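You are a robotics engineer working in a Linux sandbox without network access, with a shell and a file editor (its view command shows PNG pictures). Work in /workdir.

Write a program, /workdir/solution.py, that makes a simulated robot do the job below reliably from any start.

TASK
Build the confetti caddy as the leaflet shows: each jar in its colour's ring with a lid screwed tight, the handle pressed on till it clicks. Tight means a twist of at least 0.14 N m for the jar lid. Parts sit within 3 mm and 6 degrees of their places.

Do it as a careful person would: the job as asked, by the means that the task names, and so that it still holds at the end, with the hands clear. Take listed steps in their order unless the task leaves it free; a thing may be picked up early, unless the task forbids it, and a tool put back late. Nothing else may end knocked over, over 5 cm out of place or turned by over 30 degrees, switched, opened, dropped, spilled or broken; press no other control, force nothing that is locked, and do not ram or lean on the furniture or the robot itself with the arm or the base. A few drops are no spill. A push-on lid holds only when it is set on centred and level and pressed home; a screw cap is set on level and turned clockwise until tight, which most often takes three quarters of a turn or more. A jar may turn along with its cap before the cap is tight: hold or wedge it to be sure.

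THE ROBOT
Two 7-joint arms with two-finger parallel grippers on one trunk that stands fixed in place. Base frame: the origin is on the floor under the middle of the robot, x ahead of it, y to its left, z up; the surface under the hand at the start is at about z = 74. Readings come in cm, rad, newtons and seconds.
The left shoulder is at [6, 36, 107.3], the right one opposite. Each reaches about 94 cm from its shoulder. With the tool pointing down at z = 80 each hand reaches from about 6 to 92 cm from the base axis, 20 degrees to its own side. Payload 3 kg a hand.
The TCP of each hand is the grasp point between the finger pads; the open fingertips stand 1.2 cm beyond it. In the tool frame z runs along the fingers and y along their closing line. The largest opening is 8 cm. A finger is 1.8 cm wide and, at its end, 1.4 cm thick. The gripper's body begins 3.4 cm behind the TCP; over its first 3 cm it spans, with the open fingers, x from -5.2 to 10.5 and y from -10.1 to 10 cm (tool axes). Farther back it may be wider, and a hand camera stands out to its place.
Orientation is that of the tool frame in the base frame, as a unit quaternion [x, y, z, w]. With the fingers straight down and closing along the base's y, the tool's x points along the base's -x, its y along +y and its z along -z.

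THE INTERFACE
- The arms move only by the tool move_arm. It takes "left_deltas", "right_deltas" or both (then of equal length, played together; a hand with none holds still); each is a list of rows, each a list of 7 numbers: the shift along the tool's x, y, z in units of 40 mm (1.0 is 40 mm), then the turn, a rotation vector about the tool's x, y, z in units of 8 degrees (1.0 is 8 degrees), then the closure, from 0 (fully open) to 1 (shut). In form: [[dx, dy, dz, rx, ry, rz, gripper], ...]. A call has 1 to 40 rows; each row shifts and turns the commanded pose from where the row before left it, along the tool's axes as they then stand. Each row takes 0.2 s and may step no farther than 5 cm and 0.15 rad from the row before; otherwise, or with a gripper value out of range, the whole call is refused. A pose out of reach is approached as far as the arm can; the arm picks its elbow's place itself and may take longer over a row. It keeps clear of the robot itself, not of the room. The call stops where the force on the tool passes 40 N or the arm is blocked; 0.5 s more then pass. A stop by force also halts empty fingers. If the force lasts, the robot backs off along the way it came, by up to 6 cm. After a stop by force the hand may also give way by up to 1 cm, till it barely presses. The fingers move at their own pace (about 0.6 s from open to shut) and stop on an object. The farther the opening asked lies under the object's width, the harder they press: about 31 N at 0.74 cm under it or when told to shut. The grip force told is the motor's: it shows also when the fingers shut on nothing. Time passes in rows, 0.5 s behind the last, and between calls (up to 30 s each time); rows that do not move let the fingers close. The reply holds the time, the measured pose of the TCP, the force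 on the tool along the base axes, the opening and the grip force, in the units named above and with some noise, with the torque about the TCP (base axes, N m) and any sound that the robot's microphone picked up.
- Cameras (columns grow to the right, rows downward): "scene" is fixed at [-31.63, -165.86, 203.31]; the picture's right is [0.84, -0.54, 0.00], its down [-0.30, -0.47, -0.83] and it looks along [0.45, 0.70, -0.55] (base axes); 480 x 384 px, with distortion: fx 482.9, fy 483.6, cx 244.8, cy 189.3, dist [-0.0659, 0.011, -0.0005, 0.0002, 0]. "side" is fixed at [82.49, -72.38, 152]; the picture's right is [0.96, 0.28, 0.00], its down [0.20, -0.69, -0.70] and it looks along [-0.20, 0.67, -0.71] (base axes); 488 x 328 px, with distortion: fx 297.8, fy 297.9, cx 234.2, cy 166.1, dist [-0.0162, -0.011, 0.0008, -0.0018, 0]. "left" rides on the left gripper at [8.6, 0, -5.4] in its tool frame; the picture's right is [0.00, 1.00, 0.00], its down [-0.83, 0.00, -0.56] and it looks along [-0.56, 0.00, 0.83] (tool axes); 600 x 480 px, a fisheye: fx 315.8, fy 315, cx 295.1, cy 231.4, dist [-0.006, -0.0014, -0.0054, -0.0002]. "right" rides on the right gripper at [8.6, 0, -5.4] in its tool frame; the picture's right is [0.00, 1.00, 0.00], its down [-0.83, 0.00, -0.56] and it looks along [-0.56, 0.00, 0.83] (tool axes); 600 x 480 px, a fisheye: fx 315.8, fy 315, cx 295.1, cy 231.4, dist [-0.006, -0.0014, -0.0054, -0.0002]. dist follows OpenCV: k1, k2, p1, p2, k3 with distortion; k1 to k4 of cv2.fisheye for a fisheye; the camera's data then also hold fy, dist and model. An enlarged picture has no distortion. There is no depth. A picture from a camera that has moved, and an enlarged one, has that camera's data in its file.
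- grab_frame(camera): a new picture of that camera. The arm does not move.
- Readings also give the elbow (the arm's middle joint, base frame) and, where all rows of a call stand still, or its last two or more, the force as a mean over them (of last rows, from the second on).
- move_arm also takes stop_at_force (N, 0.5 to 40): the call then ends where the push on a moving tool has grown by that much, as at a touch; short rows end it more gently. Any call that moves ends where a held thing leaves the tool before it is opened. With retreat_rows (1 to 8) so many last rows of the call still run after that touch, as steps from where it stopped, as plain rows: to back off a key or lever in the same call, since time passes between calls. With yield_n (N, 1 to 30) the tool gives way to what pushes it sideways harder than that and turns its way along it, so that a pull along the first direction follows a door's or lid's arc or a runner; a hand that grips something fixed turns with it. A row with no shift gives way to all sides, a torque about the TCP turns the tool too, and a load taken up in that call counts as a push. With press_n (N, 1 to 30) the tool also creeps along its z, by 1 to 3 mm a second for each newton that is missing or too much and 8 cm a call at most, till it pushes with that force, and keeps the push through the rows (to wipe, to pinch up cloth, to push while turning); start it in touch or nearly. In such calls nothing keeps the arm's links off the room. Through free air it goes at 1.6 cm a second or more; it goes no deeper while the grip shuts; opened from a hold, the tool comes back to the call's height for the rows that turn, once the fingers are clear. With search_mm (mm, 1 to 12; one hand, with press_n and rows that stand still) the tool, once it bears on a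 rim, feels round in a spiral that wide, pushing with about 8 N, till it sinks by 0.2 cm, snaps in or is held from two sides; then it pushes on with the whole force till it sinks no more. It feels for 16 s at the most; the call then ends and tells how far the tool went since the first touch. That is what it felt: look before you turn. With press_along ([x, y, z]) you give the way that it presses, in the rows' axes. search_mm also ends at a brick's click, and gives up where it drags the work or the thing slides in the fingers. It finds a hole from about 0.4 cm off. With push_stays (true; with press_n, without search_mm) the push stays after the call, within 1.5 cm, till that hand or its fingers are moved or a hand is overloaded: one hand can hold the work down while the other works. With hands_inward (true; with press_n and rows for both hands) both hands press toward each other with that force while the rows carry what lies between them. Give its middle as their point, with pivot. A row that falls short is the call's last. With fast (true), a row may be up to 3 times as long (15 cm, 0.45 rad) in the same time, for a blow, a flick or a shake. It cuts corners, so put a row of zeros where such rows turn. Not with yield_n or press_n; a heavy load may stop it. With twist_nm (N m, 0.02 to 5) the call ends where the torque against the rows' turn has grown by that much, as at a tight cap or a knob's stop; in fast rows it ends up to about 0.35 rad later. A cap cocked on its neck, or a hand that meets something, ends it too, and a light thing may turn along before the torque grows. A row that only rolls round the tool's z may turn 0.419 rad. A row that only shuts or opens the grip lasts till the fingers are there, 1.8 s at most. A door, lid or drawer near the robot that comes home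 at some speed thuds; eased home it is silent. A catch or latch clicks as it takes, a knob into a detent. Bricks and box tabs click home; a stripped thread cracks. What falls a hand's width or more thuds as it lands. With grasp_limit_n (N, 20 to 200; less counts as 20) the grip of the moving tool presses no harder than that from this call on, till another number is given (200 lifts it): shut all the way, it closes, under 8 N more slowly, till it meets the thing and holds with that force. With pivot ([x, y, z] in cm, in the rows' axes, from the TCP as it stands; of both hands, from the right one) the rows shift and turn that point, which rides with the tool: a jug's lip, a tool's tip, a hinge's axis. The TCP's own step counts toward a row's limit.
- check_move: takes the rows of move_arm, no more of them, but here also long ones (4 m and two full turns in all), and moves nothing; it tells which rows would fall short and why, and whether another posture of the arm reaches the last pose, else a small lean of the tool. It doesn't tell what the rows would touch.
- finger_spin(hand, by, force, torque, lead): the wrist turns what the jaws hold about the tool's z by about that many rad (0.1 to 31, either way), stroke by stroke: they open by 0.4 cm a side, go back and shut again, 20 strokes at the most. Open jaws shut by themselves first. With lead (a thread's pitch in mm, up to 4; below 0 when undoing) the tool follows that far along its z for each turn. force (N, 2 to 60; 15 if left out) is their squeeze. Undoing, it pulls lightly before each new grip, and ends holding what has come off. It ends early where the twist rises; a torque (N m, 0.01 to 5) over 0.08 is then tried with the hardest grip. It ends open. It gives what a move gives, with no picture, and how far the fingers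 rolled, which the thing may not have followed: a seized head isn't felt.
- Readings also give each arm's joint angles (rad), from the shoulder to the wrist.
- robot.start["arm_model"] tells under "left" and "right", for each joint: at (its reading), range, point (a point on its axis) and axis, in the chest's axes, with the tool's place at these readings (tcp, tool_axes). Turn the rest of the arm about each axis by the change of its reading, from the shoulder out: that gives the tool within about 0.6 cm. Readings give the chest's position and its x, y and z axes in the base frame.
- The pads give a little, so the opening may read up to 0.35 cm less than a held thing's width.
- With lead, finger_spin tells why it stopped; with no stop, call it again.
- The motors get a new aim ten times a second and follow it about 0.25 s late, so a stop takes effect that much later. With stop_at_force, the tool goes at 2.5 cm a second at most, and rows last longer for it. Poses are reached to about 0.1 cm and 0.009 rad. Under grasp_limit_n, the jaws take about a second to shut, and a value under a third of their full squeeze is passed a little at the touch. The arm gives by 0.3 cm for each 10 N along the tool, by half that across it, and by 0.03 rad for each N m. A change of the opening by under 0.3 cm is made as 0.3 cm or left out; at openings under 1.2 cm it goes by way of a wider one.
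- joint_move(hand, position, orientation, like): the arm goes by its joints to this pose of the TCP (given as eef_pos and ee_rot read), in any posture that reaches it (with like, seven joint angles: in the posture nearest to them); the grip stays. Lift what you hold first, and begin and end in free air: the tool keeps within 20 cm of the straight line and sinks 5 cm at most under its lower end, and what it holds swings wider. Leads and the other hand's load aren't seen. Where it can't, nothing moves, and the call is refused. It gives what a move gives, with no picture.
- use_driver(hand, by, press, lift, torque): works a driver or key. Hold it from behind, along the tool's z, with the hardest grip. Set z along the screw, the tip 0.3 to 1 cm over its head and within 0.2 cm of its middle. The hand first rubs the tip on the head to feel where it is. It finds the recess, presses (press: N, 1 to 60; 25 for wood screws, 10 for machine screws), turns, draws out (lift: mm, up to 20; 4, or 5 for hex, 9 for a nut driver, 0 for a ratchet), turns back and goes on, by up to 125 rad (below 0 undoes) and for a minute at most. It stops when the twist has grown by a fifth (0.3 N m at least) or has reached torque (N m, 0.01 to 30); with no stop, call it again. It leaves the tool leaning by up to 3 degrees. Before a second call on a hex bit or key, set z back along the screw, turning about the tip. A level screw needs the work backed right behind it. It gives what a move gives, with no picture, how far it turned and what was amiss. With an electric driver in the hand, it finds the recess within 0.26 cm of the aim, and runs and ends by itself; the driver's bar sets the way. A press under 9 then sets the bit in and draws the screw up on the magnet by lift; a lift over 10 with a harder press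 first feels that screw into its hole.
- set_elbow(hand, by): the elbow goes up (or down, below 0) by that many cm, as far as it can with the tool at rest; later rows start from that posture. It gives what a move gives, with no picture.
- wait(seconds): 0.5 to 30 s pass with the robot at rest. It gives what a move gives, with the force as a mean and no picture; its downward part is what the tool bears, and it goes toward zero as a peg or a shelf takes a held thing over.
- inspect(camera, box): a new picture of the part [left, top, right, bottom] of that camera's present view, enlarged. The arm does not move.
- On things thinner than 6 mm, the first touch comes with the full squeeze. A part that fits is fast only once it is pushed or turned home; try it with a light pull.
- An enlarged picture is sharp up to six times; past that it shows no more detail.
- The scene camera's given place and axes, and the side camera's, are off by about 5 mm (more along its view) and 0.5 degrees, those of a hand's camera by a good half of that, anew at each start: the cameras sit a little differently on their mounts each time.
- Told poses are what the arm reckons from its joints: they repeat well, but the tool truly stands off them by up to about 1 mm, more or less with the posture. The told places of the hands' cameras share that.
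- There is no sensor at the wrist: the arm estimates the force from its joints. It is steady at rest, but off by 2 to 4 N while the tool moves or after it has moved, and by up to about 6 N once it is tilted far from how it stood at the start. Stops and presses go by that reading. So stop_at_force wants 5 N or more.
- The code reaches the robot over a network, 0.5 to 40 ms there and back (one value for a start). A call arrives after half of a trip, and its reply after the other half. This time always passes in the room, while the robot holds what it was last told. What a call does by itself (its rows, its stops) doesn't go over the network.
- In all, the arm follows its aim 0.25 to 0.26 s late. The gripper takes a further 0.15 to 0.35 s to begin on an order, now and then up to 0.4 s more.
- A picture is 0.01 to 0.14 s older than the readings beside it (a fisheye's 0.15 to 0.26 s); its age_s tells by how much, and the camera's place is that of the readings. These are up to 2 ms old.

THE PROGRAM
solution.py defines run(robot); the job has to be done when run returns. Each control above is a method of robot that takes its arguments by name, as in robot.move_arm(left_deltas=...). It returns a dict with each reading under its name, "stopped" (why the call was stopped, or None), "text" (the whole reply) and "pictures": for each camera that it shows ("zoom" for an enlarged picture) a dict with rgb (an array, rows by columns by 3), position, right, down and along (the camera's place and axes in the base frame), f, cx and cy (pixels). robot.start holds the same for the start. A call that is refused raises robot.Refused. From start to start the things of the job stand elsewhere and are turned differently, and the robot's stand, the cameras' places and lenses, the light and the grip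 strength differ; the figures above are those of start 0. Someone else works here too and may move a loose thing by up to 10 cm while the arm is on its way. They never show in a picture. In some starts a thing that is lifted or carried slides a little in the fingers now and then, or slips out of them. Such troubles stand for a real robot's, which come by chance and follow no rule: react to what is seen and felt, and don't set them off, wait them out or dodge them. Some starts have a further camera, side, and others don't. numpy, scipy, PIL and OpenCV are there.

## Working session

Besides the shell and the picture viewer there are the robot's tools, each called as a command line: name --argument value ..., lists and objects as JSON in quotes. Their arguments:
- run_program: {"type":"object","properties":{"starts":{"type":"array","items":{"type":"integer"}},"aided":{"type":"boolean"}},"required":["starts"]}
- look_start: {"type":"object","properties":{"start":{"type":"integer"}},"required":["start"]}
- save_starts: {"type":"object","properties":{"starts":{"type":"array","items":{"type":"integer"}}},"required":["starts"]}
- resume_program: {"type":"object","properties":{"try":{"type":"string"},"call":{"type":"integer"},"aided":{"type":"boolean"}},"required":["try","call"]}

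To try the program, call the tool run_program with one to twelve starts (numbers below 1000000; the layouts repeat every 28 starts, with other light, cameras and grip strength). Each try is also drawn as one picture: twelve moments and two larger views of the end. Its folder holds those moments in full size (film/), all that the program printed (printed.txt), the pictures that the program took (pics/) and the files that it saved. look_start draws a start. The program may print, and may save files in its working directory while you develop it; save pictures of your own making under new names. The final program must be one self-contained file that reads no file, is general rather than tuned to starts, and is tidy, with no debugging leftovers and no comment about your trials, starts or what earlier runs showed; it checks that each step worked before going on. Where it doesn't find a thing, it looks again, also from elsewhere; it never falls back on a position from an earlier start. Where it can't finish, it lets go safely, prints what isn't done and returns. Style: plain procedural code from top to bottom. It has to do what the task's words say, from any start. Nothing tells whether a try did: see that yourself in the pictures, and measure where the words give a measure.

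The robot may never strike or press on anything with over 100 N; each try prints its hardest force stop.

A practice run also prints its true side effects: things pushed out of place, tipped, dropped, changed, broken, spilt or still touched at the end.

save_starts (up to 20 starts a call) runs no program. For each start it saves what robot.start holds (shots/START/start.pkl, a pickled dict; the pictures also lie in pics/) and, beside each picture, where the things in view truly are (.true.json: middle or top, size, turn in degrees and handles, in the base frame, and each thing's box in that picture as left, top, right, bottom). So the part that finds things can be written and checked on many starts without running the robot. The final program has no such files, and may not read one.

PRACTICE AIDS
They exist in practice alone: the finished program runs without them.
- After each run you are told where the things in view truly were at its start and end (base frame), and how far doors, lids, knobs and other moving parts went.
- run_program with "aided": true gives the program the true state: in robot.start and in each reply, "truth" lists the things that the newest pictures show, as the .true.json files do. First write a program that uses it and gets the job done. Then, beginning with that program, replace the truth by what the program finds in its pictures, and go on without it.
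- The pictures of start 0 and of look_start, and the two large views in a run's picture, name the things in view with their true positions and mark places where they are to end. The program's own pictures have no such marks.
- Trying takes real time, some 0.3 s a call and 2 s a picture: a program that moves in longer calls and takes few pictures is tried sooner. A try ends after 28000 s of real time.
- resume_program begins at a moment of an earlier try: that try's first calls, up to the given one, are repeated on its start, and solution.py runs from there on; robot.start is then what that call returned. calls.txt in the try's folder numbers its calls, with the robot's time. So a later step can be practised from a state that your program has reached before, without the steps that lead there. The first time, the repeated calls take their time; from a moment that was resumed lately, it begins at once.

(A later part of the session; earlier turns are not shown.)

View /workdir/tmp/p74.png

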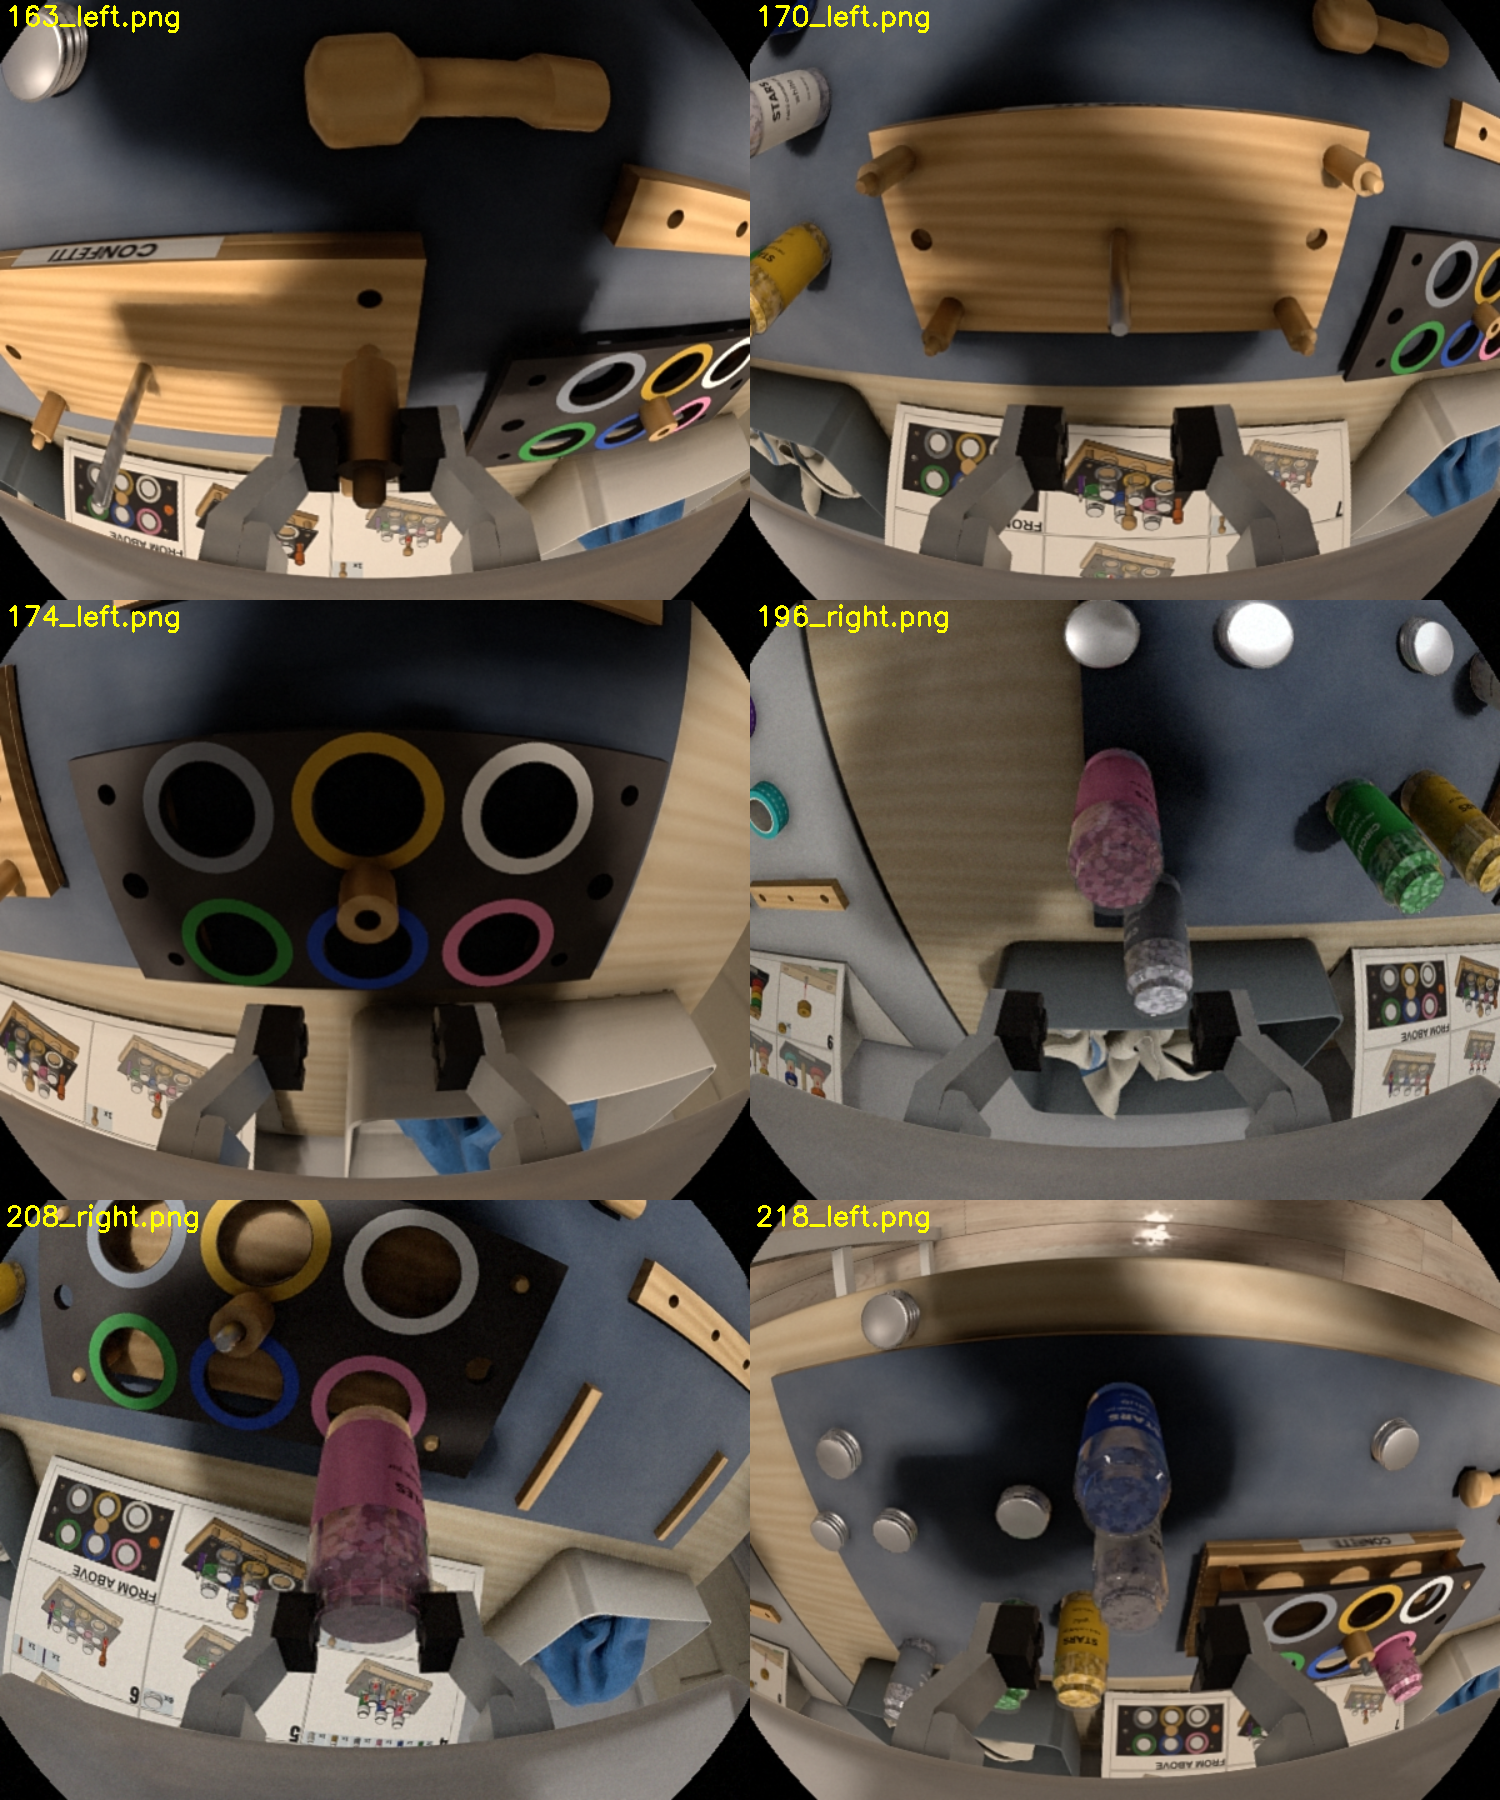

